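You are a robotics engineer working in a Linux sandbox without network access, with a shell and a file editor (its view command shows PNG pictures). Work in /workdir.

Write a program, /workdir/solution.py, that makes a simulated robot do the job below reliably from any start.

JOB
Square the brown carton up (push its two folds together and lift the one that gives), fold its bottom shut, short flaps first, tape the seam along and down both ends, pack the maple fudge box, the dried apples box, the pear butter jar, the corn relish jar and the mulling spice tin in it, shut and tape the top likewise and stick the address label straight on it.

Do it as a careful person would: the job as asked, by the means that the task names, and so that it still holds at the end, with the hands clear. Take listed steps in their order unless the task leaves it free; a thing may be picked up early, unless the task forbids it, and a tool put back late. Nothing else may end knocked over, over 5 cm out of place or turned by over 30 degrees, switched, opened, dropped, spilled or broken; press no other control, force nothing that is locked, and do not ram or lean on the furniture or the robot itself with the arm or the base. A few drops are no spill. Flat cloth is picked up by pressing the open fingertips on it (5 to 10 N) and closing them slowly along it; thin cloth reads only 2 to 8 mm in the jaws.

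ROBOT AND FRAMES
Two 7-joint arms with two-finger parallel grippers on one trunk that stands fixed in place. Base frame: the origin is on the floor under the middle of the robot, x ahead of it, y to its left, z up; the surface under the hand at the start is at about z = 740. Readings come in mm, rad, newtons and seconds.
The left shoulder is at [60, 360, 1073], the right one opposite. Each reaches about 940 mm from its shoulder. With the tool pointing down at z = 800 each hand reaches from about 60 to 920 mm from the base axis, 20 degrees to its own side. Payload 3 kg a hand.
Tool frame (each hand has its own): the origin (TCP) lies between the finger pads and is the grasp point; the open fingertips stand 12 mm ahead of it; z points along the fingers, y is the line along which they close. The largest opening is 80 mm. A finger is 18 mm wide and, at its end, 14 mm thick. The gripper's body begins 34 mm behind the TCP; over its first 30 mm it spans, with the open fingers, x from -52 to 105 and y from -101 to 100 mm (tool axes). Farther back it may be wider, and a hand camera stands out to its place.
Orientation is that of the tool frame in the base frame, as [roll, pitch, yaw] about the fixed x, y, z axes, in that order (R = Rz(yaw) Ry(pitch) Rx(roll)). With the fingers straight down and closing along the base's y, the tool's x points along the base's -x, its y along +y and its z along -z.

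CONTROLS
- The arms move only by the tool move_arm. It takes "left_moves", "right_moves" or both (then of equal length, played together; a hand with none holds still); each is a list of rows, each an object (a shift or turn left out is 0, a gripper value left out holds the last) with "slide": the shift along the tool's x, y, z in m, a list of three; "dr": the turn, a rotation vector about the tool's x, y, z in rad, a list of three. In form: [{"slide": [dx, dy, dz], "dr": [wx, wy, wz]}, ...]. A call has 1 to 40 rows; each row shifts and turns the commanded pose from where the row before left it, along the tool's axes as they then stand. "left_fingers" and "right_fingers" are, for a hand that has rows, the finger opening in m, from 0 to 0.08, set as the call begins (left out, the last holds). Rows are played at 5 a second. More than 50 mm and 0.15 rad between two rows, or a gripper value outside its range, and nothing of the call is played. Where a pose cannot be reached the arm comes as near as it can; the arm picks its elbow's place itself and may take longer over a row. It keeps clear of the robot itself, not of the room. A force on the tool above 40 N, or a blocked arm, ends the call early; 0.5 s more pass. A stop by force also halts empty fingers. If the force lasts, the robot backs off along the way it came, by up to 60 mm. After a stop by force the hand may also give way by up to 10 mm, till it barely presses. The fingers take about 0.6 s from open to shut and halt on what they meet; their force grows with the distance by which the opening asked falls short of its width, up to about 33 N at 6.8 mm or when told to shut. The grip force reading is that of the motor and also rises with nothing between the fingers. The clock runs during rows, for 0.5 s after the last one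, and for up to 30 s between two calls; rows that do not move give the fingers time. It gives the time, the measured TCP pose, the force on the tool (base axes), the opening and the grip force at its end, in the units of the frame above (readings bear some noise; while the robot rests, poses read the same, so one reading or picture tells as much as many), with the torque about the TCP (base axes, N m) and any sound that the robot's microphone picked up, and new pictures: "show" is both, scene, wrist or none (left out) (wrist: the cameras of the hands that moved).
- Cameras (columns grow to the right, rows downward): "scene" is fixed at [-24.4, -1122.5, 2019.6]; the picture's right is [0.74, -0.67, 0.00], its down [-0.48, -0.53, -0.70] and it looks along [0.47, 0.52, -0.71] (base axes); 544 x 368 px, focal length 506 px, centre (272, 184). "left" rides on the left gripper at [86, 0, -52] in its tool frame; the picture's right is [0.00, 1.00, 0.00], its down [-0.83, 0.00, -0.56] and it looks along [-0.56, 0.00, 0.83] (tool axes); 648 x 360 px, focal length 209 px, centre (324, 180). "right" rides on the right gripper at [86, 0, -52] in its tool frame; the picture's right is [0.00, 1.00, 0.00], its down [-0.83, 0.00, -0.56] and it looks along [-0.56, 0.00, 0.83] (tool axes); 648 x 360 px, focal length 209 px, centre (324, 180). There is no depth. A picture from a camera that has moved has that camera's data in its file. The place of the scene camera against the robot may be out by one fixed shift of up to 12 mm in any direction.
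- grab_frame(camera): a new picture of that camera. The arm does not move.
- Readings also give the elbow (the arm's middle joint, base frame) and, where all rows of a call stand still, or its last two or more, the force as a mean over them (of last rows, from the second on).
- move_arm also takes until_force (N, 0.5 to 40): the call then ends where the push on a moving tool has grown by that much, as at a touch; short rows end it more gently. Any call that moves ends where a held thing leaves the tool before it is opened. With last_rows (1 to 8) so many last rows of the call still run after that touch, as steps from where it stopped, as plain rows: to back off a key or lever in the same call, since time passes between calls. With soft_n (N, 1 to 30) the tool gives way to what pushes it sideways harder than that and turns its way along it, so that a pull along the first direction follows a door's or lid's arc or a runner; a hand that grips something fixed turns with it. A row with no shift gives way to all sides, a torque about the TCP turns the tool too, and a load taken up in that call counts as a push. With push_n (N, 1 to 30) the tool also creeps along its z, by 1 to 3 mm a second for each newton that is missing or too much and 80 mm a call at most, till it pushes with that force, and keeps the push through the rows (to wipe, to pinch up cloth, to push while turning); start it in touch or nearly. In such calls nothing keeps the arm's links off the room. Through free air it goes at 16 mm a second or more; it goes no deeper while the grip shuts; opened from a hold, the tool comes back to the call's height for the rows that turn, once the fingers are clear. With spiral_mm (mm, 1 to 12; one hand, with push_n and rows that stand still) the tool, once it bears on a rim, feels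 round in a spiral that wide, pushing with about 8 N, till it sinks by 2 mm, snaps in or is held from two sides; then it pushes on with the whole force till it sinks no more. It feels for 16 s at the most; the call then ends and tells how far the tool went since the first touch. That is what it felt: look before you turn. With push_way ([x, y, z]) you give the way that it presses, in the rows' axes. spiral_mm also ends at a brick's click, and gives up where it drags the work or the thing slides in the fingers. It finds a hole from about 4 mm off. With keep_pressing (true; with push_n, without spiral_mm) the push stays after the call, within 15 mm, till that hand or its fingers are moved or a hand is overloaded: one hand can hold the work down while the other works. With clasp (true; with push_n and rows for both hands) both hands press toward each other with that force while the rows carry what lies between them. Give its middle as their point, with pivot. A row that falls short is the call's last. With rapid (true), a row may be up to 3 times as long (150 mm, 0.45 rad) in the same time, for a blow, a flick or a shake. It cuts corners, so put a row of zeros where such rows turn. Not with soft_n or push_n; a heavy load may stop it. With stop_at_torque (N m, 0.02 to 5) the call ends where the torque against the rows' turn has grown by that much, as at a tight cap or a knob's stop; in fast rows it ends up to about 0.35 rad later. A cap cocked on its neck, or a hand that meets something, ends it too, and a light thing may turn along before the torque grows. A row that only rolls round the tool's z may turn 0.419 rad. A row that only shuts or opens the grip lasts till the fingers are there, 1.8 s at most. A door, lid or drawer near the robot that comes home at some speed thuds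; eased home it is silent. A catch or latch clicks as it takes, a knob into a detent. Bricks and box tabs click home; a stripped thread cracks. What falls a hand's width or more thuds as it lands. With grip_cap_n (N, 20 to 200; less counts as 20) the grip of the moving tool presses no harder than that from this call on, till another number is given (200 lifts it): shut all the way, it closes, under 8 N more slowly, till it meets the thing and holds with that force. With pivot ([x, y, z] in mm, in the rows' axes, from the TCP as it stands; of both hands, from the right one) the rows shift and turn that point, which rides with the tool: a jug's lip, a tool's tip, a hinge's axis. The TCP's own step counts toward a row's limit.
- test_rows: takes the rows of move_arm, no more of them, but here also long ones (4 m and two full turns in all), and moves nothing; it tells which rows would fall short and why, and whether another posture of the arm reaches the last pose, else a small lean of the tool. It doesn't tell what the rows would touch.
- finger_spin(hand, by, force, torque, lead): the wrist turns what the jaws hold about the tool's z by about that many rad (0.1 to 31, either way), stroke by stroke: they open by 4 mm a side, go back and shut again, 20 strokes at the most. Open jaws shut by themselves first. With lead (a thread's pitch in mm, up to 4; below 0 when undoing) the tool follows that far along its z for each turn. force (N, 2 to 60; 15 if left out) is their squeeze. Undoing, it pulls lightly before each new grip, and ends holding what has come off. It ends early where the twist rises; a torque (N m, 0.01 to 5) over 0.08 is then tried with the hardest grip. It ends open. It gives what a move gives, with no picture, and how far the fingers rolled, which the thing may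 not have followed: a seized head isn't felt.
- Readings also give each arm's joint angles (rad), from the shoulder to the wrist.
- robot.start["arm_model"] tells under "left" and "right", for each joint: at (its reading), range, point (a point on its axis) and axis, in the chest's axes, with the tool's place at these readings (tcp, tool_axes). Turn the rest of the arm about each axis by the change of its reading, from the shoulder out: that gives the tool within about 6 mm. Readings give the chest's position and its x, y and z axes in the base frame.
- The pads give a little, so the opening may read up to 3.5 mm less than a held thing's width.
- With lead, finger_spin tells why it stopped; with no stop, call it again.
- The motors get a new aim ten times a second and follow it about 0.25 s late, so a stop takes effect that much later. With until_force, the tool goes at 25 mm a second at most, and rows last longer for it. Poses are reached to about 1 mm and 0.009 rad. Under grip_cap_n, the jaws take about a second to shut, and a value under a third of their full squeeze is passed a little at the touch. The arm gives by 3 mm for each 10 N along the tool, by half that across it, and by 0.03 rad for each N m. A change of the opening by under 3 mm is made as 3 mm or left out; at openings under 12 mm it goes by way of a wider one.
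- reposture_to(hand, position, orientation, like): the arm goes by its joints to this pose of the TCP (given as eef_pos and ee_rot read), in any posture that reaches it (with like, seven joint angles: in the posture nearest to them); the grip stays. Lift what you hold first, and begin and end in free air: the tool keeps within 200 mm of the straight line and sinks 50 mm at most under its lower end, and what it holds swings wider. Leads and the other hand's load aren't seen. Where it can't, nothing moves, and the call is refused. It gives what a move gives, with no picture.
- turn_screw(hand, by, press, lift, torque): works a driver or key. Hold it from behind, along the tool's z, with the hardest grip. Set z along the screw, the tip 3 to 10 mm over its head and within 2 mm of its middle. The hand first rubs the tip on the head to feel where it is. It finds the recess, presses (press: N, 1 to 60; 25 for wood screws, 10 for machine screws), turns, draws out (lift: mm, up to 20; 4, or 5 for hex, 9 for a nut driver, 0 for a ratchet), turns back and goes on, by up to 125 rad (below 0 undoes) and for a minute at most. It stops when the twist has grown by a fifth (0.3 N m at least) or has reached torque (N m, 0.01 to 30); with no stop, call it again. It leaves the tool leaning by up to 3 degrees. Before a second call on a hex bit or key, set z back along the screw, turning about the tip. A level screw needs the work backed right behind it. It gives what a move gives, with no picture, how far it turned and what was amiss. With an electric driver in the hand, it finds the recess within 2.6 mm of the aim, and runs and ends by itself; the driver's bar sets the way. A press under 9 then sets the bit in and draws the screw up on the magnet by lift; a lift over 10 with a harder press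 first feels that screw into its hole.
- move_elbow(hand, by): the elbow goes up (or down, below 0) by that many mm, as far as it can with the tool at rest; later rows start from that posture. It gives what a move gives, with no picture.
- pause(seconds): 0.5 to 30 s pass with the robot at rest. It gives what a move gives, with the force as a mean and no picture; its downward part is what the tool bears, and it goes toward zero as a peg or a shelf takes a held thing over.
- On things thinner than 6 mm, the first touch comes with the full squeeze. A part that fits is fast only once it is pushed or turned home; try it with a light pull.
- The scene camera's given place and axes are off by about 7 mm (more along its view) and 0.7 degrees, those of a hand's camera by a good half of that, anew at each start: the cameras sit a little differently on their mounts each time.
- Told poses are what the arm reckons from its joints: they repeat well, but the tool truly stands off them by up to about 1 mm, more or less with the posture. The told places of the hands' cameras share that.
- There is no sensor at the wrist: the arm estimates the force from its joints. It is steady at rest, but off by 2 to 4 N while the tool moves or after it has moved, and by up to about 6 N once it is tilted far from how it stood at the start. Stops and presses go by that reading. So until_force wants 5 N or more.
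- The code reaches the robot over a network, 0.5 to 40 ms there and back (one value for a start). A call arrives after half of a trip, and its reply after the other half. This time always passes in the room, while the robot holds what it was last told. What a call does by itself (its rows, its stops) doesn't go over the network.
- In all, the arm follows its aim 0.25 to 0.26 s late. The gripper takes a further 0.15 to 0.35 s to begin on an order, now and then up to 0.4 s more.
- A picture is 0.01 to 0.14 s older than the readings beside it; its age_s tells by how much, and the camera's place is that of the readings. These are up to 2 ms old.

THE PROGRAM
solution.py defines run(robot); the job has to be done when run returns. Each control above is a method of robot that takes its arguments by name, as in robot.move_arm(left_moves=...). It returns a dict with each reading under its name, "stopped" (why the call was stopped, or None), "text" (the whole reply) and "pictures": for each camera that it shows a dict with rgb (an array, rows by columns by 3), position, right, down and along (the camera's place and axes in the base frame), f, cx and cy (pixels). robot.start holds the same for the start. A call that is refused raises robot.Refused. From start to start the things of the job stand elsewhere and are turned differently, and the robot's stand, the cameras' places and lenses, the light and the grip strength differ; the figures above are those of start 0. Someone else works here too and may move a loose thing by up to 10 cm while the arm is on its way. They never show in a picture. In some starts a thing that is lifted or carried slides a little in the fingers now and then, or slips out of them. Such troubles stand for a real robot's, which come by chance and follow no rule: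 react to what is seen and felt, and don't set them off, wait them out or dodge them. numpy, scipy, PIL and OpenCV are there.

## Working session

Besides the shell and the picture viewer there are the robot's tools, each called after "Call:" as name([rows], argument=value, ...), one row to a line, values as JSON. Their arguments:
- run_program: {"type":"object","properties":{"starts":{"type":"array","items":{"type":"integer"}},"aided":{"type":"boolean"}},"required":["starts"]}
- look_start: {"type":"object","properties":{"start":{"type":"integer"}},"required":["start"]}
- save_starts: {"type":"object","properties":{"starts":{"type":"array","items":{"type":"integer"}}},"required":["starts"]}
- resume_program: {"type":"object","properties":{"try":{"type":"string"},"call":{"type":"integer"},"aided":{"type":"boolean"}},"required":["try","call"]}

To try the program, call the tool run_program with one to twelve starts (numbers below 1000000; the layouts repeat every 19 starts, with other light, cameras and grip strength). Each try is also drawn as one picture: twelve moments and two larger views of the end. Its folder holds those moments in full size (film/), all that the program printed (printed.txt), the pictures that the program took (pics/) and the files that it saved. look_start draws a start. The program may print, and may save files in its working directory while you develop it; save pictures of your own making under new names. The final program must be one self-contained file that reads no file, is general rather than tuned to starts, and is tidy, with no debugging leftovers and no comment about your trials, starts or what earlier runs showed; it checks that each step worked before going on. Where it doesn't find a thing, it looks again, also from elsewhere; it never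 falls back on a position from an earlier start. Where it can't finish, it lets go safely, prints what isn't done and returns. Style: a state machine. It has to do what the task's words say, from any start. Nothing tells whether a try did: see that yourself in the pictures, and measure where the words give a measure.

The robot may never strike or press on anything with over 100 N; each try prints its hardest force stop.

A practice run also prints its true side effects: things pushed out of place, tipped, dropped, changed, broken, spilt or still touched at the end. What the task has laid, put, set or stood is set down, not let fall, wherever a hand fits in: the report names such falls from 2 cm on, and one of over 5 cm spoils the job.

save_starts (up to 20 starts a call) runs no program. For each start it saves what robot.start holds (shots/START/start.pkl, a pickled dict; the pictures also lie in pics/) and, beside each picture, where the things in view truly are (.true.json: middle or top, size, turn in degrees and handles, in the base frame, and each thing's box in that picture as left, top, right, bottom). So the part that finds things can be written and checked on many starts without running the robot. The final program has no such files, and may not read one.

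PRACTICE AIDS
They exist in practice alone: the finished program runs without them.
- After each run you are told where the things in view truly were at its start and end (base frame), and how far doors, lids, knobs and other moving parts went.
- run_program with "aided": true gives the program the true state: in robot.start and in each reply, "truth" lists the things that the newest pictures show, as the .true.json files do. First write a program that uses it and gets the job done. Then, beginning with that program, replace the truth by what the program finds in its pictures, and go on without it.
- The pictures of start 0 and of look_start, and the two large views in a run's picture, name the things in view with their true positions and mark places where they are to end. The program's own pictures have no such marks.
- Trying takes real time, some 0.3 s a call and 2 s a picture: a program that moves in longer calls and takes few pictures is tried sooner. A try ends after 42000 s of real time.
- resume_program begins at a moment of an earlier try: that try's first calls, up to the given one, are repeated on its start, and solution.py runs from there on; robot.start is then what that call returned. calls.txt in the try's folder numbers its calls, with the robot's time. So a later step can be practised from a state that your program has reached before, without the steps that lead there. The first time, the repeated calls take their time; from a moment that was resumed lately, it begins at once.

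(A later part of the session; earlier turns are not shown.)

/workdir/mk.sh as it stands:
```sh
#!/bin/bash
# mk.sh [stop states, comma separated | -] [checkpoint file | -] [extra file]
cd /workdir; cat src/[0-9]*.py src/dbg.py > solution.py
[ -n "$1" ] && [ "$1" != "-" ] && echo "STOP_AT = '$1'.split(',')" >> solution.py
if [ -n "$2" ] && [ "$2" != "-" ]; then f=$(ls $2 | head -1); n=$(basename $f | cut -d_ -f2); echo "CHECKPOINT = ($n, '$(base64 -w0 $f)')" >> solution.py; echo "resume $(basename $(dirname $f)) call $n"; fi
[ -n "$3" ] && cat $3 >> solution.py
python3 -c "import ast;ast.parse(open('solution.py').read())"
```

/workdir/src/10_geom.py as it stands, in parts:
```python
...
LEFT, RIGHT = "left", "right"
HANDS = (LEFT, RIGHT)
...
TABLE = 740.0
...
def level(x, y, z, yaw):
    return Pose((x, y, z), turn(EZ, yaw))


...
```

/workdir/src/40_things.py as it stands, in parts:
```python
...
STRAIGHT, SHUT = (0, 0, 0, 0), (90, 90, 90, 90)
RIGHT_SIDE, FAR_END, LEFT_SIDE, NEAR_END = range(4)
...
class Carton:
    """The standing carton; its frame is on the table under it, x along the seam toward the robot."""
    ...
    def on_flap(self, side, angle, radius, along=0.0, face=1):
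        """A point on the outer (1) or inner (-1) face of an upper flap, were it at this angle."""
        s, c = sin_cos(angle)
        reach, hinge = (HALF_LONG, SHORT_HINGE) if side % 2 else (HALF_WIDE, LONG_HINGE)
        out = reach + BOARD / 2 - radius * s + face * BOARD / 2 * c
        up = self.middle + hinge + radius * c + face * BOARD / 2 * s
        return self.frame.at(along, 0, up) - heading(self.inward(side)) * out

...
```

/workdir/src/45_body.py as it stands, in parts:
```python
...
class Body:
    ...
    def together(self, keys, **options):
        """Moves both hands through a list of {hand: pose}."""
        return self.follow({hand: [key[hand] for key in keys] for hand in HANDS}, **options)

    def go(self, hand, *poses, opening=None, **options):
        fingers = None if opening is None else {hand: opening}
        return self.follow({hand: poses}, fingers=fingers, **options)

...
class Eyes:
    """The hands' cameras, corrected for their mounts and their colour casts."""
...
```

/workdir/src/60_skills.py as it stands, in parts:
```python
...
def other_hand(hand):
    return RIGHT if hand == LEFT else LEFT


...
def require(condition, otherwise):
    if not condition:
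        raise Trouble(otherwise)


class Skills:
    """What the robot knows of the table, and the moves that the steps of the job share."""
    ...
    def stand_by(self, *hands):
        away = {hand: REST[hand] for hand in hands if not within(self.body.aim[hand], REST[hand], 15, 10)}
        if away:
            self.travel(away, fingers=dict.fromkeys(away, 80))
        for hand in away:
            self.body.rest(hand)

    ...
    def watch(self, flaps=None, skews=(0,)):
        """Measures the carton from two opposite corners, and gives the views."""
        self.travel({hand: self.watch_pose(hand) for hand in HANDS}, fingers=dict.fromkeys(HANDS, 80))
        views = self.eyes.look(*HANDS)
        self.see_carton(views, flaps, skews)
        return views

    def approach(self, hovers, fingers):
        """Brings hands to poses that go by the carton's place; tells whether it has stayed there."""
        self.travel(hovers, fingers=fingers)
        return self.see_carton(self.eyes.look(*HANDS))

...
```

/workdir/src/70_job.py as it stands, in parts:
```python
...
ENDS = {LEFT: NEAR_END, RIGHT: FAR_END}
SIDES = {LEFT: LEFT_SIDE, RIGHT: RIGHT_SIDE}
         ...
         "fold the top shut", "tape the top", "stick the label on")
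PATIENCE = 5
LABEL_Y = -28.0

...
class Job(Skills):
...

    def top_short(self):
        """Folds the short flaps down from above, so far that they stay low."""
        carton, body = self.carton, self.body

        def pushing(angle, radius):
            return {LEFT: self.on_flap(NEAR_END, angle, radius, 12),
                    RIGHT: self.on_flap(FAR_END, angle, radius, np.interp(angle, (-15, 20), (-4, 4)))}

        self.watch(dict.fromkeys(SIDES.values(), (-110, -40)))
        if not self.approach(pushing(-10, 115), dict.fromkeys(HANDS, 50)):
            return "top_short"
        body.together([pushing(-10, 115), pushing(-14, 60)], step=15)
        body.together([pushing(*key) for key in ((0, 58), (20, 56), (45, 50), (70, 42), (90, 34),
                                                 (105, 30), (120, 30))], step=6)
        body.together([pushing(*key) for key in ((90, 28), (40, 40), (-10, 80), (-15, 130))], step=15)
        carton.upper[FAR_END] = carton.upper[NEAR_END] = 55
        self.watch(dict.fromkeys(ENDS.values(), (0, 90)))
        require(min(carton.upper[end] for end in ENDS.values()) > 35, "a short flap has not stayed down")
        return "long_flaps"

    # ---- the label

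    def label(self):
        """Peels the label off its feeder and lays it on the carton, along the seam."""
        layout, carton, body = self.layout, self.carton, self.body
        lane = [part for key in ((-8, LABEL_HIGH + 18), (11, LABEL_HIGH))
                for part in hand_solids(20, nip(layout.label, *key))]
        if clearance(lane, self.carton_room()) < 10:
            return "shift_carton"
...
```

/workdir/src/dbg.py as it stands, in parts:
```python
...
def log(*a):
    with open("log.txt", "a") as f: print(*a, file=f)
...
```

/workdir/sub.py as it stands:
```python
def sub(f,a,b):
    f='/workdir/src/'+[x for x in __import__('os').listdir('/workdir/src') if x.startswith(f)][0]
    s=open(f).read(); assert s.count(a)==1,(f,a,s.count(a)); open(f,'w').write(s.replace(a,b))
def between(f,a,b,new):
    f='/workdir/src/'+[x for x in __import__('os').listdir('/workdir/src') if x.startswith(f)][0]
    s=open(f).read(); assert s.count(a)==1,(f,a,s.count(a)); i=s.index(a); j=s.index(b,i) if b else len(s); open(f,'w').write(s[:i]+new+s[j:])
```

```bash
cd /workdir; cat src/40_things.py src/50_plan.py
```

```text
# ---------------------------------------------------------------- the things of the job

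# A colour is its tones against the wood, from shade to glare, and how far they may stray.
YELLOW = [(-0.15, 0.07, -0.45), (0.15, 0.0, -0.38)], (0.22, 0.10, 0.13)
GREEN = [(-0.40, -0.68, -0.15), (0.0, -0.55, -0.15)], (0.35, 0.20, 0.20)
GOLD = [(-0.5, 0.0, -0.38), (-0.05, -0.06, -0.30), (0.32, -0.13, -0.14)], (0.22, 0.09, 0.10)
SILVER = [(-0.2, -0.19, 0.30), (0.2, -0.20, 0.33), (0.55, -0.21, 0.38)], (0.22, 0.10, 0.12)
WHITE = [(0.35, -0.19, 0.35)], (0.28, 0.10, 0.13)
MAROON = [(-1.25, 0.52, 0.30), (-0.85, 0.38, 0.32), (-0.5, 0.19, 0.36)], (0.28, 0.17, 0.13)
RED = [(-0.45, 0.85, 0.27)], (0.40, 0.28, 0.20)
TIMBER = [(0.0, 0.0, 0.0)], (0.60, 0.10, 0.13)

HALF_LONG, HALF_WIDE, BOARD, FLAP = 105.0, 75.0, 3.5, 75.0
LONG_HINGE, SHORT_HINGE = 55.6, 52.0
STRAIGHT, SHUT = (0, 0, 0, 0), (90, 90, 90, 90)
RIGHT_SIDE, FAR_END, LEFT_SIDE, NEAR_END = range(4)

LABEL_LONG, LABEL_WIDE, LABEL_HIGH = 114.0, 76.0, 75.0
ROLLER, ROLLER_RADIUS = vec(238, -33, 29.5), 10.0
# The tool's pose in the gun's frame. The handle and the roll bear on the palm, which steadies the gun.
GUN_GRIP = Pose((45.3, 0, 12.3), down(0, 3))


def gun_solids(frame=Pose()):
    """The tape gun on its side, in a frame under its handle: handle, hub, roll, roller."""
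    return [block((-58, -10, 14), (68, 10, 46), frame), drum(129.5, 28, 38, 8, 56.5, frame),
            drum(129.5, 28, 53, 8, 56, frame), drum(238, -33, 10, 3, 55, frame)]


def feeder_solids(frame=Pose()):
    """The label and its feeder, in a frame under the label's free end."""
    half = LABEL_WIDE / 2
    return [block((0, -half, LABEL_HIGH - 0.3), (LABEL_LONG, half, LABEL_HIGH), frame),
            block((23, -59, 0), (141, 59, LABEL_HIGH - 1), frame)]


class Shape(collections.namedtuple("Shape", "kind length width height colour")):
    """A box, a standing drum or a lying drum (a roll), in a frame on the table under its middle."""

    def bounds(self, frame=Pose()):
        if self.kind == "drum":
            return [drum(0, 0, self.width / 2, 0, self.height, frame)]
        half = vec(self.length, self.width, 0) / 2
        return [block(-half, half + (0, 0, self.height), frame)]

    def solids(self, frame=Pose()):
        if self.kind != "roll":
            return self.bounds(frame)
        axis = frame @ Pose(EZ * self.height / 2, turn(EX, 90))
        return [drum(0, 0, self.height / 2, -self.width / 2, self.width / 2, axis)]

    def toppled(self):
        """The other ways in which the thing may come to lie."""
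        _, length, width, height, colour = self
        if self.kind == "box":
            return [Shape("box", length, height, width, colour), Shape("box", width, height, length, colour)]
        return [Shape("roll", width, height, width, None), self._replace(colour=None)]


class Good:
    """One of the things to be packed."""

    def __init__(self, name, *shape):
        self.name = name
        self.upright = self.shape = Shape(*shape)
        self.frame = None
        self.packed = self.fallen = False

    def solids(self, frame=None):
        return self.shape.bounds(frame or self.frame)


def the_goods():
    return [Good("maple fudge box", "box", 85, 48, 36, YELLOW),
            Good("dried apples box", "box", 75, 50, 44, GREEN),
            Good("mulling spice tin", "drum", 54, 54, 40, MAROON),
            Good("corn relish jar", "drum", 48, 48, 47, SILVER),
            Good("pear butter jar", "drum", 48, 48, 47, GOLD)]


def carton_solids(frame, skew, upper, lower):
    """Four walls, four upper and four lower flaps, round the z of a frame in their middle.

    Sides come in the order +y, -x, -y, +x; a flap is straight at 0 and shut at 90 degrees.
    """
    a, b = EX * HALF_LONG, heading(skew) * HALF_WIDE
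    walls, flaps = [], {1: [], -1: []}
    for k, (middle, way) in enumerate(((b, -a), (-a, -b), (-b, a), (a, b))):
        half, hinge = np.linalg.norm(way), SHORT_HINGE if k % 2 else LONG_HINGE
        side = frame @ level(*middle, yaw_of(way))
        walls.append(block((-half, -BOARD, -hinge), (half, 0, hinge), side))
        for up, angle in ((1, upper[k]), (-1, lower[k])):
            fold = side @ Pose((0, -BOARD / 2, up * hinge), turn(EX, -up * angle))
            flaps[up].append(block((3 - half, -BOARD / 2, 0), (half - 3, BOARD / 2, up * FLAP), fold))
    return walls + flaps[1] + flaps[-1]


def lying_solids(opened):
    """The carton on its front wall, in a frame under that wall's middle, x toward the far fold."""
    middle = vec(0, 0, BOARD) + HALF_WIDE * turn(EY, -opened)[:, 0]
    return carton_solids(Pose(middle, np.column_stack([-EX, -EZ, -EY])), opened, STRAIGHT, STRAIGHT)


class Carton:
    """The standing carton; its frame is on the table under it, x along the seam toward the robot."""

    def __init__(self, frame, skew):
        self.frame, self.skew = frame, skew
        self.upper, self.lower = list(STRAIGHT), STRAIGHT

    @property
    def middle(self):
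        return LONG_HINGE + (FLAP if self.lower == STRAIGHT else BOARD / 2)

    @property
    def top(self):
        """The height of the shut long flaps over the table."""
        return self.middle + LONG_HINGE + BOARD / 2

    @property
    def upper_end(self):
        return "top" if self.lower == SHUT else "bottom"

    def solids(self, frame=Pose()):
        return carton_solids(frame @ Pose(EZ * self.middle), self.skew, self.upper, self.lower)

    def over(self, x, y, height=0.0):
        """A point given from the middle of the shut top."""
        return self.frame.at(x, y, self.top + height)

    def inward(self, side):
        """The yaw that points from a side to the middle."""
        return self.frame.yaw - 90 + 90 * side

    def on_flap(self, side, angle, radius, along=0.0, face=1):
        """A point on the outer (1) or inner (-1) face of an upper flap, were it at this angle."""
        s, c = sin_cos(angle)
        reach, hinge = (HALF_LONG, SHORT_HINGE) if side % 2 else (HALF_WIDE, LONG_HINGE)
        out = reach + BOARD / 2 - radius * s + face * BOARD / 2 * c
        up = self.middle + hinge + radius * c + face * BOARD / 2 * s
        return self.frame.at(along, 0, up) - heading(self.inward(side)) * out

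    def flap_support(self, views, side, angle, spread):
        """How well an upper flap's edges would show at this angle."""
        trial = copy.copy(self)
        trial.upper = self.upper[:side] + [angle] + self.upper[side + 1:]
        others = trial.solids()
        flap = others.pop(4 + side)
        score, length = edge_score([flap], self.frame, views, 8.0, others, spread)
        return score * length / (length + 150)

    def measure(self, views, reach, flaps, skews):
        """Fits the place, the skew and the flaps {side: (low, high)}; gives the fit's score."""
        self.frame, _ = fit(self.solids(), self.frame, views, reach, 6 + reach / 5, 10.0)
        for spread, step in ((1, 3.0), (0, 1.0)):
            for side, (low, high) in flaps.items():
                if not spread:
                    low, high = self.upper[side] - 3, self.upper[side] + 3
                self.upper[side] = max(np.arange(low, high + 0.1, step),
                                       key=lambda angle: self.flap_support(views, side, angle, spread))
            found = []
            for self.skew in self.skew + step * np.array(skews):
                found.append((*fit(self.solids(), self.frame, views, 0, 2, 10.0, keep=1), self.skew))
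            self.frame, score, self.skew = max(found, key=lambda result: result[1])
        return score

    def tape_shown(self, views):
        """The shares of the seam and of the two ends below it that differ from the board beside them."""
        seam, depths = self.frame.R[:, 0], range(-12, -40, -3)
        runs = [(EZ, [(x, 0) for x in range(-95, 96, 10)])]
        runs += [(seam * end, [((HALF_LONG + BOARD) * end, depth) for depth in depths]) for end in (-1, 1)]
        shares = []
        for normal, line in runs:
            grid = np.array([[self.over(x, y, height) for x, height in line] for y in (-45, -10, 10, 45)])
            taped = np.zeros(len(line), bool)
            for view in views:
                if unit(view.frame.p - grid.mean((0, 1))) @ normal > 0.15:
                    contrast = np.tensordot(vec(-1, 1, 1, -1) / 2, view.read(view.tones(), grid), 1)
                    differs = np.linalg.norm(contrast * (0.25, 1, 0.5), axis=1) > 0.05
                    taped |= differs & view.read(view.free, grid).all(0)
            shares.append(taped.mean())
        return shares

    def find_label(self, views):
        """The frame under the middle of a label on the top, in the carton's own, or None."""
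        half = vec(LABEL_LONG, LABEL_WIDE, 0) / 2
        sheet = [block(EZ * (self.top - 0.3) - half, EZ * self.top + half)]
        x, y, _ = self.frame.p
        _, frame = find_shape(views, sheet, sheet, WHITE, (x - 70, x + 70, y - 70, y + 70),
                              self.frame.yaw + np.arange(-30, 31, 3.0))
        return frame and self.frame.inv() @ frame


# ---------------------------------------------------------------- finding them

def likeness(tones, colour):
    """How much tones look like a colour; the colour None stands for anything but wood."""
    if colour is None:
        return 1 - likeness(tones, TIMBER) ** 0.5
    samples, stray = map(np.float32, colour)
    return np.exp(-0.5 * np.min([(((tones - sample) / stray) ** 2).sum(-1) for sample in samples], 0))


def colour_map(views, colour, grid):
    """How much the points of a grid look like a colour, and in how many views they show."""
    sight = np.array([view.read(view.free, grid) > 0 for view in views])
    like = np.array([view.read(likeness(view.tones(), colour), grid) for view in views])
    return (like * sight).sum(0) / np.maximum(sight.sum(0), 1), sight.sum(0)


def colour_places(views, faces, colour, area, yaws, taken=(), keep=3):
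    """Where in an area (x0, x1, y0, y1) the tops of these solids match a colour: (match, frame)."""
    cell = 2.0
    reach = max(np.linalg.norm(face.corners[:, :2], axis=1).max() for face in faces) + 12
    rim = math.ceil(reach / cell)
    xs, ys = (np.arange(low - rim * cell, high + rim * cell, cell) for low, high in (area[:2], area[2:]))
    top = max(face.corners[:, 2].max() for face in faces)
    grid = table_grid(xs, ys, TABLE + top)
    like = colour_map(views, colour, grid)[0].astype(np.float32)
    for solid in taken:
        like[solid.distance(grid * (1, 1, 0) + (0, 0, solid.corners[:, 2].mean())) < 2] = 0
    local = table_grid(*[np.arange(-rim, rim + 1) * cell] * 2, 0)
    scores = []
    for yaw in yaws:
        spots = local @ turn(EZ, yaw)
        outside = np.min([(spots @ face.normals[:-2].T - face.offsets[:-2]).max(-1) for face in faces], 0)
        inner, band = outside < -1, (outside > 3) & (outside < 10)
        scores.append(cv2.filter2D(like, -1, inner / inner.sum() - 0.8 * band / band.sum()))
    best, which = np.max(scores, 0)[rim:-rim, rim:-rim], np.argmax(scores, 0)[rim:-rim, rim:-rim]
    peaks = np.argwhere((best == ndimage.maximum_filter(best, 15)) & (best > 0.15))
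    peaks = sorted(peaks, key=lambda p: -best[p[0], p[1]])[:keep]
    return [(best[i, j], level(xs[i + rim], ys[j + rim], TABLE, yaws[which[i, j]])) for i, j in peaks]


def find_shape(views, solids, faces, colour, area, yaws, taken=()):
    """A thing known by its shape and the colour of some top faces: (sureness, frame or None)."""
    found = [(0.9, None)]
    for match, frame in colour_places(views, faces, colour, area, yaws, taken):
        swing = yaws[1] - yaws[0] if len(yaws) > 1 else 0
        frame, score = fit(solids, frame, views, 3 if colour else 12, swing if colour else 45 * bool(swing), keep=1)
        if score > 0.38:
            found.append((match + score, frame))
    return max(found, key=lambda pair: pair[0])


def find_good(views, shape, area, taken=()):
    yaws = [0] if shape.kind == "drum" else np.arange(-90, 90, 7.5)
    return find_shape(views, shape.solids(), shape.bounds(), shape.colour, area, yaws, taken)


def find_gun(views, area):
    return find_shape(views, gun_solids(), gun_solids()[:2], RED, area, np.arange(-180, 180, 5.0))[1]


def find_label(views, area):
    """The frame under the label's free end, x along the label, or None."""
    middle = Pose((LABEL_LONG / 2, 0, 0))
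    sheet = [block((-LABEL_LONG / 2, -LABEL_WIDE / 2, 0), (LABEL_LONG / 2, LABEL_WIDE / 2, LABEL_HIGH))]
    found = [fit(feeder_solids(), frame @ level(0, 0, 0, half_turn) @ middle.inv(), views, 15, 8)
             for _, frame in colour_places(views, sheet, WHITE, area, np.arange(-90, 90, 6.0), keep=2)
             for half_turn in (0, 180)]
    frame, score = max(found, key=lambda pair: pair[1], default=(None, 0))
    return fit(feeder_solids()[:1], frame, views, 3, 2, keep=1)[0] if score > 0.5 else None


def find_flat_carton(views, area):
    """Looks for the two dark slots of the flat carton, then for its edges."""
    xs, ys = np.arange(area[0] - 140, area[1] + 140, 2.0), np.arange(area[2] - 140, area[3] + 140, 2.0)
    grid = table_grid(xs, ys, TABLE + 3 * BOARD)
    wood, sight = colour_map(views, TIMBER, grid)
    dark = np.max([view.read(-view.tones()[..., 0] * view.free, grid) for view in views], 0)
    lines = np.clip(cv2.morphologyEx(dark, cv2.MORPH_TOPHAT, np.ones((9, 9), np.uint8)), 0, 0.8)
    local = table_grid(*[np.arange(-70, 71) * 2.0] * 2, 0)
    places = []
    for yaw in np.arange(-180, 0, 2.0):
        x, y, _ = np.abs(np.moveaxis(local @ turn(EZ, yaw), 2, 0))
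        slots, board = (x < 3) & (y > 58) & (y < 128), (x < 100) & (y < 120) & (x > 12)
        score = cv2.filter2D(lines, -1, slots / slots.sum() - board / board.sum())
        score *= cv2.filter2D(wood.astype(np.float32), -1, board / board.sum())
        i, j = np.unravel_index(score[70:-70, 70:-70].argmax(), (len(xs) - 140, len(ys) - 140))
        places.append((score[i + 70, j + 70], level(xs[i + 70], ys[j + 70], TABLE, yaw)))
    slot = Pose((HALF_LONG - 2 * HALF_WIDE, 0, 0))
    found = [fit(lying_solids(2), frame @ level(0, 0, 0, half_turn) @ slot, views, 9, 2, 10, keep=2)
             for _, frame in sorted(places, key=lambda pair: -pair[0])[:2] for half_turn in (0, 180)]
    frame, score = max(found, key=lambda pair: pair[1])
    return frame if score > 0.3 else None


def find_lying_carton(views, frame, angles, reach):
    """The carton lying near a frame, opened by one of these angles: (frame, angle, score)."""
    found = [(*fit(lying_solids(angle), frame, views, reach, 3 + reach / 9, 10.0, keep=3), angle) for angle in angles]
    frame, _, angle = max(found, key=lambda result: result[1])
    found = [(*fit(lying_solids(angle + more), frame, views, 3, 1, 10.0, keep=1), angle + more)
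             for more in (-2, -1, 0, 1, 2)]
    frame, score, angle = max(found, key=lambda result: result[1])
    return frame, angle, score


def find_table_edges(views):
    """The x of the table's front edge and the y of its left edge."""
    xs, ys = np.arange(400, 960, 2.0), np.arange(-700, 700, 2.0)
    grid = table_grid(xs, ys, TABLE)
    bare = np.zeros(grid.shape[:2])
    for view in views:
        _, red, blue = np.moveaxis(view.read(view.tones(), grid), 2, 0)
        bare += np.where((red < -0.13) & (blue > 0.22), 1, -0.5) * (view.read(view.free, grid) > 0)
    off = np.sign(bare)
    front = np.cumsum(off[:, (ys > -500) & (ys < 250)].sum(1))
    left = np.cumsum(off[xs > xs[front.argmax()]].sum(0)[::-1])
    return xs[front.argmax()] + 1, ys[::-1][left.argmax()] - 1


# ---------------------------------------------------------------- planning

FIRST_YAW, WORK_YAW = 125.0, 163.0
OVERHANG = 34.0
PACK_DEPTH = 10.0
SPARE_OPENING = 15.0


def flat_solids(frame):
    return [block((-106, -131, 0), (256, 131, 14), frame)]


def flat_room(frame):
    """The room that the lying carton and the fingers at its folds take."""
    return [block((-108, -132, 0), (258, 132, 160), frame), block((-135, -50, 0), (290, 50, 60), frame),
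            block((-190, -105, 50), (-108, 105, 160), frame), block((-245, -18, 15), (-108, 18, 160), frame)]


def work_room(frame):
    """The room that the standing carton, its open flaps, the clasping hands and the gun take."""
    return [drum(0, 0, 136, 0, 270, frame), block((-104, -156, 45), (104, 156, 135), frame),
            block((-103, -195, 76), (103, 195, 200), frame), block((-18, -225, 0), (18, 225, 80), frame),
            block((-205, -32, 45), (-100, 32, 200), frame)]


def open_carton(frame):
    """The carton as it stands while it is packed."""
    carton = Carton(frame, 90)
    carton.upper, carton.lower = [-78, 0, -78, 0], SHUT
    return carton.solids(frame)


def choose_site(room, feeder, xs, ys, yaw):
    """The site nearest to the first x and y whose room is clear of the feeder."""
    sites = [level(x, y, TABLE, yaw) for x in xs for y in ys]
    return min(sites, key=lambda site: abs(site.p[0] - xs[0]) + abs(site.p[1] - ys[0])
               - 8 * clearance(room(site), feeder, 12.0))


def drag_path(start, goal, obstacles):
    """Frames that take the flat carton to its site, as clear of other things as can be."""
    def path_by(shares):
        shift = (goal.p - start.p) * (*shares[:2], 0)
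        return [start, level(*(start.p + shift), start.yaw + shares[2] * wrap(goal.yaw - start.yaw)), goal]

    def cost(path):
        frames = [a.toward(b, t) for a, b in zip(path, path[1:]) for t in (0.1, 0.3, 0.5, 0.7, 1)]
        gaps = [clearance(flat_solids(frame), obstacles, 25.0) for frame in frames]
        return sum((25 - gap) ** 2 for gap in gaps) + sum(a.gap(b)[0] for a, b in zip(path, path[1:]))

    return min((path_by(shares) for shares in itertools.product((0.5, 0, 1), repeat=3)), key=cost)[1:]


Grasp = collections.namedtuple("Grasp", "yaw pitch roll depth")


def grasp_pose(good, frame, grasp):
    """The tool pose that takes a good standing at a frame, the fingers some depth down its sides."""
    R = turn(heading(grasp.yaw), grasp.roll) @ down(grasp.yaw, grasp.pitch)
    return tips_at(frame.at(0, 0, good.shape.height - grasp.depth / 2), R, inset=grasp.depth / 2)


def grasp_room(good, pose, obstacles):
    """The clearance of the open hand as it comes down to a grasp."""
    opening = good.shape.width + SPARE_OPENING
    return min(clearance(hand_solids(opening, pose.moved(EZ * up)), obstacles, 12.0) for up in (0, 35))


def find_grasp(body, hand, good, frame, obstacles, facing, pitches, rolls, depths):
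    """The plainest grasp of a good that is clear of the obstacles and in reach, or None."""
    def awkwardness(grasp):
        return abs(wrap(grasp.yaw - facing)) / 8 + abs(grasp.pitch) + 2 * abs(grasp.roll) - 2 * grasp.depth

    yaws = facing + np.arange(0, 360, 15) if good.shape.kind == "drum" else (frame.yaw, frame.yaw + 180)
    options = sorted(itertools.starmap(Grasp, itertools.product(yaws, pitches, rolls, depths)), key=awkwardness)
    best, most = None, 1.5
    for grasp in options:
        pose = grasp_pose(good, frame, grasp)
        room = grasp_room(good, pose, obstacles)
        if room > most and body.reaches(hand, pose) and body.reaches(hand, pose.moved(EZ * 90)):
            best, most = grasp, room + 1
            if room > 5:
                break
    return best


def carry_height(good, start, goal, obstacles):
    """The least lift with which a hand takes a good from one tool pose to another."""
    for lift in (25.0, 62.0, 90.0):
        poses = [start.toward(goal, share).moved(EZ * lift) for share in np.linspace(0, 1, 12)]
        load = [drum(*pose.p[:2], good.shape.length * 0.6, TABLE + lift - 4, pose.p[2]) for pose in poses]
        hands = [part for pose in poses for part in hand_solids(good.shape.width, pose)]
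        if clearance(load + hands, obstacles, 6.0) > 5:
            return lift
    return 200.0


# Where each good goes in the carton, in the order of packing: x, y and the pitch of the hand.
# The boxes fill one row; the round things come down beside them.
SLOTS = {"maple fudge box": (-56, 24, 14), "dried apples box": (59, 23, 12),
         "pear butter jar": (-62, -25, 14), "corn relish jar": (62, -25, 14),
         "mulling spice tin": (-1, -21, -10)}


class Layout:
    """What stands where on the table, and where the work is done."""

    def __init__(self, body, edges, label, gun, flat, goods):
        self.body = body
        self.front, self.left = edges
        self.label, self.flat = label, flat
        self.gun = self.gun_home = gun
        self.goods = sorted(goods, key=lambda good: list(SLOTS).index(good.name))
        feeder = feeder_solids(label)
        self.flat_site = choose_site(flat_room, feeder, self.front + 131 - OVERHANG - np.arange(0, 25, 8),
                                     np.arange(-125, -200, -10), -90)
        nearest = self.front + 76
        self.work_site = choose_site(work_room, feeder, np.arange(max(nearest, 636), nearest - 1, -5),
                                     np.arange(-70, -160, -5), WORK_YAW)
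        self.kept_free = flat_room(self.flat_site) + work_room(self.work_site)

    def around(self, frame, reach):
        """The part of the table within reach of a frame."""
        x, y, _ = np.clip(frame.p, (self.front, -900, 0), (950, self.left, TABLE))
        return max(x - reach, self.front), min(x + reach, 950), max(y - reach, -900), min(y + reach, self.left)

    def obstacles(self, but=None):
        """What stands on the table, the carton aside."""
        solids = feeder_solids(self.label) + gun_solids(self.gun)
        for good in self.goods:
            if good is not but and not good.packed:
                solids += good.solids()
        return solids

    def packing_grasp(self, good, carton):
        """How the left hand takes a good when its turn to be packed has come, or None."""
        later = self.goods[self.goods.index(good) + 1:]
        obstacles = feeder_solids(self.label) + carton
        obstacles += [other.solids()[0] for other in later if not other.packed]
        return find_grasp(self.body, LEFT, good, good.frame, obstacles, WORK_YAW + 90,
                          [SLOTS[good.name][2]], [0], [PACK_DEPTH])

    def is_ready(self, good):
        """Whether a good is out of the way and can be packed from where it stands."""
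        return (clearance(good.solids(), self.kept_free) > 8
                and self.packing_grasp(good, open_carton(self.work_site)) is not None)

    def would_be_ready(self, goods, moved, spot):
        moved.frame, before = spot, moved.frame
        ready = all(self.is_ready(good) for good in goods)
        moved.frame = before
        return ready

    def parking_grasp(self, hands, good, frame, obstacles):
        """The first of these hands that can take a good and its grasp, or None."""
        for hand in hands:
            grasp = find_grasp(self.body, hand, good, frame, obstacles, -40 if hand == LEFT else 30,
                               (0, 10, 20, 30, 40), (0, -12, 12), (22, 15))
            if grasp:
                return hand, grasp
        return None

    def free_spots(self, good, obstacles, near, yaw):
        """Places with room round them for a good and the fingers, the nearest to a point first."""
        spots = [level(x, y, TABLE, yaw) for x in np.arange(self.front + good.shape.width / 2 + 20, 860, 12)
                 for y in np.arange(self.left - good.shape.length / 2 - 12, -250, -12)]
        spots.sort(key=lambda spot: np.linalg.norm((spot.p - near) * (0.6, 1, 0)))
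        for side in (26, 16):
            half = vec(good.shape.length / 2 + 10, good.shape.width / 2 + side, 0)
            for spot in spots:
                if clearance([block(-half, half + (0, 0, 80), spot)], obstacles, 1.0) > 0:
                    yield spot

    def parking_move(self, good, carton):
        """How to carry a good to where it is ready, or to the left hand: (hand, grasp, spot), or None."""
        obstacles = self.obstacles(but=good) + carton
        hand, grasp = self.parking_grasp(HANDS, good, good.frame, obstacles) or (None, None)
        if hand is None:
            return None
        if hand == LEFT:
            spots = self.free_spots(good, obstacles, self.work_site.at(40, -330, 0), WORK_YAW + 90)
            spots = (spot for spot in spots if clearance(good.solids(spot), self.kept_free) > 12)
        else:
            spots = self.free_spots(good, obstacles, vec(self.front + 120, 0, TABLE), 0)
        ready = [good] + [other for other in self.goods if not other.packed and self.is_ready(other)]
        for spot in itertools.islice(spots, 200):
            pose = grasp_pose(good, spot, grasp._replace(yaw=spot.yaw, roll=0))
            if grasp_room(good, pose, obstacles) > 5 and self.body.reaches(hand, pose):
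                if hand == LEFT and self.would_be_ready(ready, good, spot):
                    return hand, grasp, spot
                if hand == RIGHT and self.parking_grasp([LEFT], good, spot, obstacles):
                    return hand, grasp, spot
        return None

    def sliding_move(self, good, carton):
        """How to draw a good out of a tight place by its top: (hand, tool pose, shift), or None."""
        obstacles = self.obstacles(but=good) + carton
        shifts = [heading(180 + side) * mm for mm in (55, 80, 105) for side in (0, 30, -30, 60, -60)]
        for shift in shifts:
            way = [good.solids(good.frame.moved(shift * share))[0] for share in (0.5, 1)]
            if good.frame.p[0] + shift[0] > self.front + 50 and clearance(way, obstacles) > 4:
                if self.parking_grasp(HANDS, good, good.frame.moved(shift), obstacles):
                    break
        else:
            return None
        end = good.frame.R[:, 0] * -np.sign(good.frame.R[0, 0]) * (good.shape.length - good.shape.width) * 0.7
        for pitch, share, hand, side in itertools.product((0, 10, 20), (0, 0.6, 1.15), HANDS, (0, 45, -45)):
            point = good.frame.at(0, 0, good.shape.height) + end * share
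            yaw = yaw_of(point - self.body.chain[hand].points[1]) + side
            pose = tips_at(point, down(yaw, pitch), edge=9 if pitch else 0)
            fingers = [part for at in (pose, pose.moved(shift)) for part in hand_solids(0, at)]
            if clearance(fingers, obstacles) > 2.5 and self.body.reaches(hand, pose.moved(-EZ * 4)):
                return hand, pose, shift
        return None
```

```bash
cd /workdir; cat sub.py; cat lg.sh; python3 - <<'E'
from sub import *
between('70','    def top_short(self):','    # ---- the label','''    def top_short(self):
        """Folds one short flap after the other down from above, so far that it stays low."""
        carton, body = self.carton, self.body
        self.watch({**dict.fromkeys(SIDES.values(), (-110, -40)), **dict.fromkeys(ENDS.values(), (-15, 90))})
        hand = next((hand for hand in HANDS if carton.upper[ENDS[hand]] < 35), None)
        if hand is None:
            return "long_flaps"

        def pushing(*keys):
            return [self.on_flap(ENDS[hand], angle, radius, np.interp(angle, (-15, 20), TOP_TILTS[hand]))
                    for angle, radius in keys]

        self.stand_by(other_hand(hand))
        if self.approach({hand: pushing((-10, 115))[0]}, {hand: 50}):
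            body.go(hand, *pushing((-10, 115), (-14, 60)), step=15)
            body.go(hand, *pushing((0, 58), (20, 56), (45, 50), (70, 42), (90, 34), (105, 30), (120, 30)), step=6)
            body.go(hand, *pushing((90, 28), (40, 40), (-10, 80), (-15, 130)), step=15)
            carton.upper[ENDS[hand]] = 55
        return "top_short"

''')
sub('70','PATIENCE = 5\n','TOP_TILTS = {LEFT: (12, 12), RIGHT: (-4, 4)}\nPATIENCE = 5\n')
E
ls runs/074_start46/ | grep top_short; ./mk.sh recover 'runs/074_start46/ck_321_top_short.bin'
```

```text
def sub(f,a,b):
    f='/workdir/src/'+[x for x in __import__('os').listdir('/workdir/src') if x.startswith(f)][0]
    s=open(f).read(); assert s.count(a)==1,(f,a,s.count(a)); open(f,'w').write(s.replace(a,b))
def between(f,a,b,new):
    f='/workdir/src/'+[x for x in __import__('os').listdir('/workdir/src') if x.startswith(f)][0]
    s=open(f).read(); assert s.count(a)==1,(f,a,s.count(a)); i=s.index(a); j=s.index(b,i) if b else len(s); open(f,'w').write(s[:i]+new+s[j:])
#!/bin/bash
# lg.sh run from-pattern to-pattern [width]
awk "!f&&/$2/{f=1;print;next} f{print} f&&/$3/{exit}" /workdir/runs/$1*/log.txt | sed 's/ t=[0-9]*//; s/  */ /g; s/\[ /[/g; s/ \]/]/g; s/heard: //; s/(the readings.*//; s/; the commanded.*//' | awk '/^ > roll/{sub(/ > roll/,">");printf "%s",$0;next} {printf "\n%s",$0}' | cut -c1-${4:-150}; echo
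ck_321_top_short.bin
resume 074_start46 call 321
```

Call:
resume_program(try="074_start46", call=321, aided=true)

```text
start 46: the program ran to its end; ended at 843 s after 54 calls; force stops 0; side effects: parcel rings on the floor; parcel right top is still touched; parcel rings was dropped, not set down; maple fudge box was let fall 3 cm into its place; picture: runs/075_start46/film.png
truly, at the start (base frame, mm): brown carton middle [672.0, -370.0, 742.0], turned -81.0 degrees; maple fudge box middle [706.0, -142.0, 758.0], turned -126.0 degrees; brown carton inside top [623.0, -378.0, 818.0], turned -81.0 degrees; dried apples box middle [745.0, -26.0, 762.0], turned -31.0 degrees; pear butter jar middle [604.0, -150.0, 763.0], turned -89.0 degrees; corn relish jar middle [607.0, -72.0, 763.0], turned 130.0 degrees; mulling spice tin middle [659.0, 67.0, 760.0], turned 158.0 degrees; address label middle [861.0, -50.0, 815.0], turned -81.0 degrees; brown carton left bottom flap middle [579.0, -355.0, 748.0], turned to 0.0 degrees (shut 90.0, open 0.0); brown carton front bottom flap middle [579.0, -385.0, 742.0], turned to 0.0 degrees (shut 90.0, open 0.0); brown carton back bottom flap middle [603.0, -533.0, 751.0], turned to 0.0 degrees (shut 90.0, open 0.0); brown carton left wall middle [667.0, -340.0, 748.0], turned to 2.0 degrees (shut 90.0, open 0.0); brown carton back wall middle [696.0, -518.0, 751.0], turned to 178.0 degrees (shut 90.0, open 0.0); brown carton left top flap middle [756.0, -326.0, 748.0], turned to 0.0 degrees (shut 90.0, open 0.0); brown carton front top flap middle [765.0, -355.0, 742.0], turned to 0.0 degrees (shut 90.0, open 0.0); brown carton back top flap middle [788.0, -503.0, 751.0], turned to 0.0 degrees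 (shut 90.0, open 0.0)
truly, at the end (base frame, mm): brown carton middle [754.0, -323.0, 797.0], turned 141.0 degrees; maple fudge box middle [828.0, -311.0, 765.0], turned -39.0 degrees; brown carton inside top [802.0, -263.0, 748.0], turned 141.0 degrees; pear butter jar middle [704.0, 153.0, 763.0], turned -155.0 degrees; corn relish jar middle [777.0, 216.0, 763.0], turned 63.0 degrees; address label middle [862.0, -53.0, 815.0], turned -80.0 degrees; brown carton right top flap middle [717.0, -195.0, 887.0], turned to 1.9 degrees (shut 90.0, open 0.0); brown carton right wall middle [716.0, -194.0, 797.0], turned to 87.4 degrees (shut 90.0, open 0.0); brown carton back top flap middle [868.0, -171.0, 862.0], turned to -76.6 degrees (shut 90.0, open 0.0); brown carton right bottom flap middle [747.0, -217.0, 745.0], turned to 89.7 degrees (shut 90.0, open 0.0); brown carton front top flap middle [730.0, -352.0, 861.0], turned to -77.5 degrees (shut 90.0, open 0.0); brown carton back wall middle [845.0, -199.0, 797.0], turned to 92.6 degrees (shut 90.0, open 0.0); brown carton back bottom flap middle [821.0, -229.0, 742.0], turned to 90.0 degrees (shut 90.0, open 0.0); brown carton front bottom flap middle [778.0, -293.0, 742.0], turned to 90.0 degrees (shut 90.0, open 0.0); brown carton left top flap middle [883.0, -329.0, 887.0], turned to -0.9 degrees (shut 90.0, open 0.0); brown carton left bottom flap middle [852.0, -306.0, 745.0], turned to 89.7 degrees (shut 90.0, open 0.0)
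truly, parts that move: brown carton left bottom flap turns from 90 (shut) to 0 (open) degrees: 0 at the start, 0 to 90 on the way, 89.7 at the end; brown carton front bottom flap turns from 90 (shut) to 0 (open) degrees: 0 at the start, 0 to 90.3 on the way, 90 at the end; brown carton back bottom flap turns from 90 (shut) to 0 (open) degrees: 0 at the start, 0 to 90.3 on the way, 90 at the end; brown carton left wall turns from 90 (shut) to 0 (open) degrees: 2 at the start, 2 to 87.4 on the way, 87.4 at the end; brown carton back wall turns from 90 (shut) to 0 (open) degrees: 178 at the start, 92.6 to 178 on the way, 92.6 at the end; brown carton left top flap turns from 90 (shut) to 0 (open) degrees: 0 at the start, -0.9 to 0 on the way, -0.9 at the end; brown carton front top flap turns from 90 (shut) to 0 (open) degrees: 0 at the start, -77.8 to 0 on the way, -77.5 at the end; brown carton back top flap turns from 90 (shut) to 0 (open) degrees: 0 at the start, -150.1 to 1.6 on the way, -76.6 at the end
top short: a move was cut short: out of reach
ended #375 t=843
```

View /workdir/runs/075_start46/film.png

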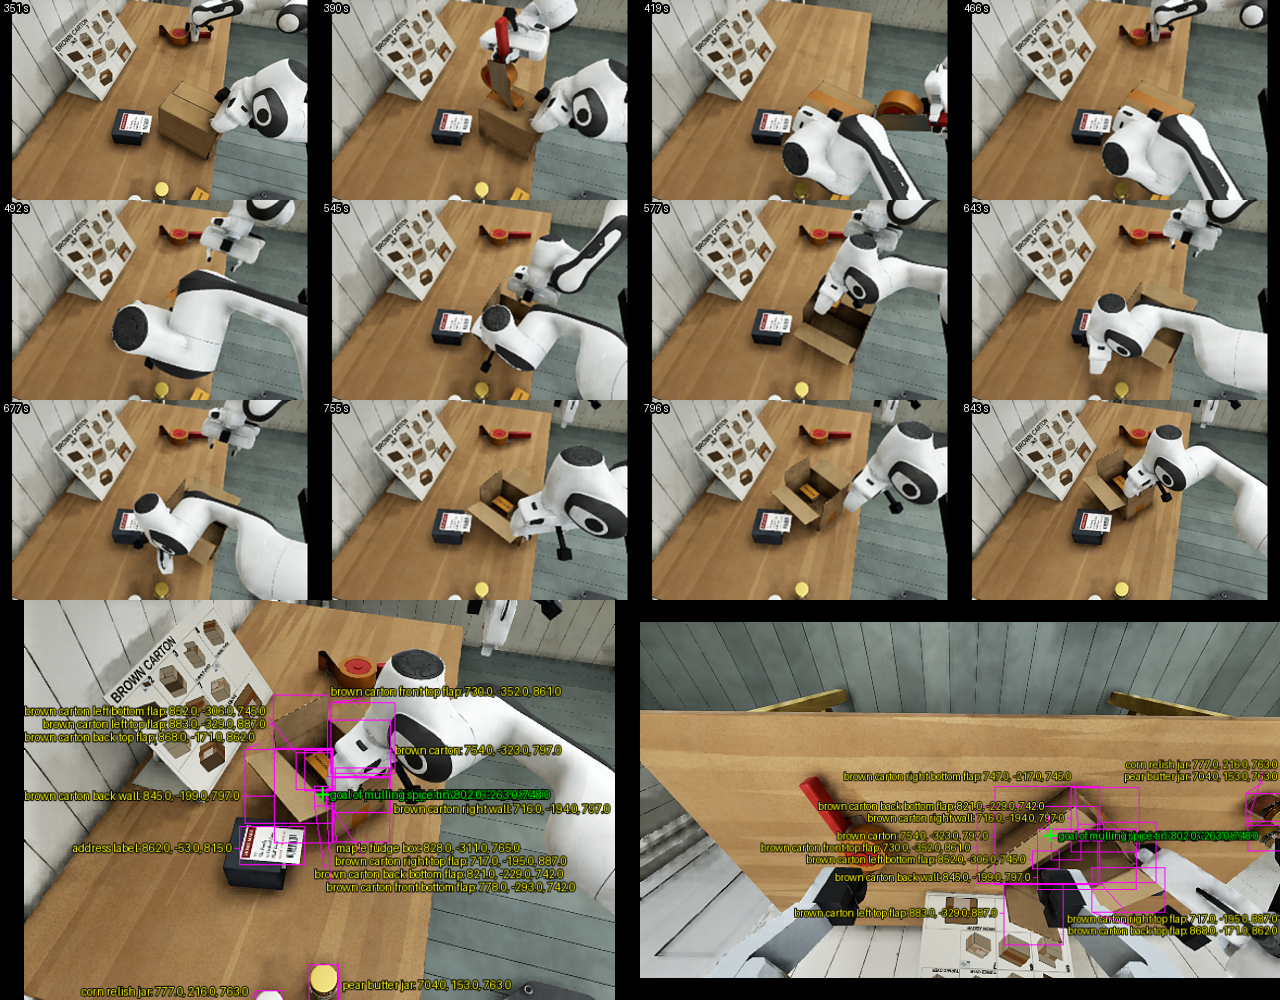

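```bash
cd /workdir; cat runs/075_start46/log.txt | cut -c1-200 | head -70; sed -n '1,5p;150,156p;315,325p' runs/075_start46/calls.txt | cut -c1-150;  echo; sed -n '150,156p;315,325p' runs/074_start46/calls.txt | cut -c1-150
```

```text
== top_short #321 t=0
  #322 t=720 L[617 108 964] e[ 78.   60.1 -20.3] F[-0.5 -1.8 -0.1] w80.0 R[ 729 -252  986] e[ 0.8 -0.5  1.2] F[ 0.1  0.1 -1.4] w80.0 
 >#324 see_carton [ 626.5 -147. ] 155.1 sk93 [-76   0 -77  -3] true [-2.2 77.3 57. ] yaw-0 tilt90 fb90 ft-77 kb90 kt-77 kw92 lb89 lt0 lw87 rw87 sc0.58 3.3s
  #325 t=727 R[ 540 -480 1060] e[-0.1  0.1  0.4] F[0.5 0.3 0. ] w80.0 
  #326 t=728 repose R[ 540 -480 1060] e[ 0.2  0.2 -0.1] F[0.5 0.3 0. ] w80.0 
  #327 t=730 L[500 -89 973] e[ 0.6 -0.8  0.5] F[ 1.   0.5 -1.4] w50.0 
 >#329 see_carton [ 626.1 -146.7] 154.8 sk93 [-76   0 -77  -3] true [-3.1 77.4 57. ] yaw+0 tilt90 fb90 ft-77 kb90 kt-77 kw92 lt0 lw87 rb89 rw87 sc0.57 2.8s
  #330 t=734 L[506 -89 917] e[ 1.1  0.5 -0.1] F[-0.3  0.2  0.3] w50.0 
  #331 t=739 L[ 561 -115  850] e[1.4 0.7 0.8] F[ 0.1 -2.2 -0.3] w50.0 
  #332 t=742 L[487 -80 984] e[0.  1.2 0.2] F[ 0.5 -2.  -2.5] w50.0 
   (29 s)
== top_short #332 t=742
  #333 t=747 L[560  18 985] e[0.7 0.6 0.4] F[-3.  -1.1 -2.3] w80.0 R[ 692 -310  983] e[-0.2  0.5 -1.5] F[-0.3 -0.2 -2.1] w80.0 
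 >#335 see_carton [ 667.9 -170.8] 151.9 sk93 [-77  -1 -76  -1] true [-3.6 76.5 57. ] yaw+0 tilt90 fb90 ft-77 kt-76 kw92 lb89 lt0 lw87 rt-1 rw87 sc0.56 3.1s
  #336 t=754 R[ 539 -481 1059] e[-0.8 -0.7 -0.6] F[0.1 0.1 0. ] w80.0 
  #337 t=755 repose R[ 540 -480 1059] e[ 1.1  0.4 -0.1] F[-0.3  0.2 -0.5] w80.0 
  #338 t=758 L[ 545 -106  972] e[ 0.4 -1.3 -0.5] F[-1.5 -1.8 -0.6] w50.0 
 >#340 see_carton [ 668.  -170.4] 152.1 sk93 [-77  -1 -76  -1] true [-3.4 77.  57. ] yaw-0 tilt90 fb90 ft-77 kb90 kt-76 kw92 lt0 lw87 rb89 rt-1 rw87 sc0.58 2.8s
  #341 t=762 L[ 549 -107  917] e[-0.3  1.   0.3] F[-1.9 -1.3 -2.3] w50.0 
  #342 t=767 L[ 603 -136  850] e[0.1 0.5 0.4] F[-0.8 -0.7 -0.5] w50.0 
  #343 t=770 L[532 -97 984] e[-0.1  1.3 -0. ] F[-0.5 -2.6 -1.4] w50.0 
   (34 s)
== top_short #343 t=770
  #344 t=774 L[609  -2 984] e[-0.1  1.6 -0.5] F[-0.8 -2.6 -1.9] w80.0 R[ 726 -337  985] e[-0.4  0.6  0.3] F[-1.   0.6  1.8] w80.0 
 >#346 see_carton [ 708.  -193.8] 149.0 sk93 [-77  -2 -76   0] true [-4.2 77.1 57. ] yaw-0 tilt90 fb90 ft-77 kt-76 kw92 lb89 lt0 lw87 rb89 rt-1 rw87 sc0.57 2.8s
  #347 t=781 R[ 540 -481 1060] e[-0.1 -1.2  0.2] F[ 1.6  0.5 -0.4] w80.0 
  #348 t=782 repose R[ 540 -480 1060] e[-0.2  1.2 -0.3] F[ 1.5  0.2 -0.7] w80.0 
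  #349 t=784 L[ 588 -123  973] e[-0.2 -1.2  0.5] F[-1.7 -0.1 -0.9] w50.0 
 >#351 see_carton [ 708.2 -193.8] 149.2 sk93 [-77  -2 -76   0] true [-3.8 77.2 57. ] yaw-0 tilt90 fb90 ft-77 kb90 kt-76 kw92 lb89 lt0 lw87 rb89 rt-1 rw87 sc0.60 2.6s
  #352 t=788 L[ 593 -124  917] e[0.3 0.6 0.4] F[-0.3 -1.   0.1] w50.0 
  #353 t=793 L[ 646 -155  849] e[ 0.9  0.7 -0.3] F[1.6 0.8 0.8] w50.0 
  #354 t=796 L[ 577 -115  983] e[ 0.7  0.5 -1. ] F[ 0.3 -1.3 -3.8] w50.0 
   (35 s)
== top_short #354 t=796
  #355 t=801 L[658 -23 985] e[ 0.5  1.2 -0.1] F[-2.4 -1.2 -1.4] w80.0 R[ 759 -364  984] e[ 0.9 -0.8 -1.1] F[ 0.6 -0.3 -0.8] w80.0 
 >#357 see_carton [ 746.9 -219.6] 146.2 sk93 [-77  -2 -76   0] true [-3.8 77.4 57. ] yaw-0 tilt90 fb90 ft-77 kt-76 kw92 lb89 lt0 lw87 rb89 rt-1 rw87 sc0.57 2.9s
  #358 t=807 R[ 540 -480 1061] e[ 0.  -0.3  0.8] F[-0.2  1.2 -0.1] w80.0 
  #359 t=808 repose R[ 540 -480 1060] e[ 0.1  0.  -1.3] F[-0.8  0.9  0.4] w80.0 
  #360 t=810 L[ 630 -142  970] e[-0.8 -0.3 -2. ] F[-3.5 -0.5 -0.6] w50.0 
 >#362 see_carton [ 747.3 -220. ] 146.2 sk93 [-77  -2 -76   0] true [-3.2 77.3 57. ] yaw-0 tilt90 fb90 ft-77 kb90 kt-76 kw92 lb89 lt0 lw87 rb89 rt-1 rw87 sc0.61 2.6s
  #363 t=814 L[ 637 -146  918] e[ 1.4 -0.5  1.5] F[0.2 0.1 0.2] w50.0 
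  #364 t=819 L[ 688 -180  851] e[ 1.8 -0.6  1.8] F[ 0.8 -1.4  0.7] w50.0 
  #365 t=823 L[ 620 -134  985] e[0.4 0.2 0.3] F[-2.1 -0.7 -3.2] w50.0 
   (33 s)
== top_short #365 t=823
  #366 t=827 L[706 -48 985] e[ 0.1 -0.1  0.7] F[-0.9 -3.5 -0.6] w80.0 R[ 788 -392  984] e[-0.5 -0.  -0.3] F[-0.4  0.9 -0.9] w80.0 
 >#368 see_carton [ 787.3 -248.8] 143.1 sk93 [-77  -2 -76  -1] true [-3.9 77.4 57. ] yaw-0 tilt90 fb90 ft-77 kt-76 kw92 lb89 lt0 lw87 rt-1 rw87 sc0.55 2.9s
  #369 t=833 R[ 540 -479 1061] e[-0.5  1.3  1.1] F[ 0.8  1.5 -0.8] w80.0 
  #370 t=834 repose R[ 540 -480 1060] e[ 0.8 -1.  -1.5] F[ 1.3  0.8 -0.8] w80.0 
  #371 t=837 L[ 676 -165  972] e[ 0.7 -0.3  0.2] F[ 0.9  0.5 -1.3] w50.0 
 >#373 see_carton [ 787.3 -249.6] 142.9 sk93 [-77  -2 -76  -1] true [-3.6 76.7 57. ] yaw+0 tilt90 fb90 ft-77 kb90 kt-76 kw92 lt0 lw87 rb89 rt-1 rw87 sc0.59 2.4s
  #374 t=841 L[ 680 -168  917] e[ 0.2  0.2 -0.1] F[-0.1 -2.5 -1.3] w50.0 
  #375 t=843 L[ 706 -188  912] e[-22.1  17.7  62. ] F[ 0.  -3.2 -1.7] w50.0 left hand out of reach, approached as far as the arm can: row 8 (row 8: the arm is stretched; short by 7.0 mm and 0.0 rad)
   (24 s)
1 2.3 s move_arm
2 2.3 s grab_frame
3 2.3 s grab_frame
4 5.6 s move_arm
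5 5.7 s grab_frame
150 339.7 s move_arm
151 339.7 s grab_frame
152 342.6 s move_arm
153 342.7 s grab_frame
154 347.3 s move_arm
155 349.4 s move_arm
156 350.9 s move_arm
315 702.4 s grab_frame
316 706.0 s move_arm
317 709.6 s move_arm
318 712.1 s move_arm
319 713.8 s move_arm
320 715.3 s move_arm
321 716.4 s move_arm
322 719.6 s move_arm
323 719.6 s grab_frame
324 719.7 s grab_frame
325 727.1 s move_arm

150 339.7 s move_arm
151 339.7 s grab_frame
152 342.6 s move_arm
153 342.7 s grab_frame
154 347.3 s move_arm
155 349.4 s move_arm
156 350.9 s move_arm
315 701.5 s grab_frame
316 705.2 s move_arm
317 708.7 s move_arm
318 711.2 s move_arm
319 712.5 s move_arm
320 714.0 s move_arm
321 715.2 s move_arm
322 718.3 s move_arm
323 718.3 s grab_frame
324 718.3 s grab_frame
325 724.1 s move_arm
```

```bash
cd /workdir; python3 - <<'E'
from sub import *
between('70','    def top_short(self):','    # ---- the label','''    def top_short(self):
        """Folds both short flaps down at once from above, so far that they stay low."""
        carton, body = self.carton, self.body

        def pushing(angle, radius):
            return {LEFT: self.on_flap(NEAR_END, angle, radius, 28),
                    RIGHT: self.on_flap(FAR_END, angle, radius, np.interp(angle, (-15, 20), (-4, 4)))}

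        self.watch(dict.fromkeys(SIDES.values(), (-110, -40)))
        if not self.approach(pushing(-10, 115), dict.fromkeys(HANDS, 50)):
            return "top_short"
        body.together([pushing(-10, 115), pushing(-14, 60)], step=15)
        body.together([pushing(*key) for key in ((0, 58), (20, 56), (45, 50), (70, 42), (90, 34),
                                                 (105, 30), (120, 30))], step=6)
        body.together([pushing(*key) for key in ((90, 28), (40, 40), (-10, 80), (-15, 130))], step=15)
        carton.upper[FAR_END] = carton.upper[NEAR_END] = 55
        self.watch(dict.fromkeys(ENDS.values(), (0, 90)))
        require(min(carton.upper[end] for end in ENDS.values()) > 35, "a short flap has not stayed down")
        return "long_flaps"

''')
sub('70','TOP_TILTS = {LEFT: (12, 12), RIGHT: (-4, 4)}\n','')
E
cat > h_top.py <<'E'
def HOOK(job):
    Skills.see_carton = lambda s, *a, **k: True
    Eyes.look = lambda s, *a, **k: []
    for x, y, yaw in ((636, -70, 163), (616, -70, 163), (636, -150, 163), (666, -70, 163), (666, -150, 163), (656, -90, 171), (656, -60, 155), (616, -150, 171), (680, -100, 163)):
        log("== site", x, y, yaw)
        job.carton = Carton(level(x, y, TABLE, yaw), 90)
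        job.carton.upper, job.carton.lower = [-78, 0, -78, 0], SHUT
        try:
            job.top_short()
        except (Trouble, job.body.robot.Refused) as t:
            print(x, y, yaw, t)
        job.stand_by(*HANDS)
    job.state = None
E
./mk.sh - - h_top.py
```

```text
(no output)
```

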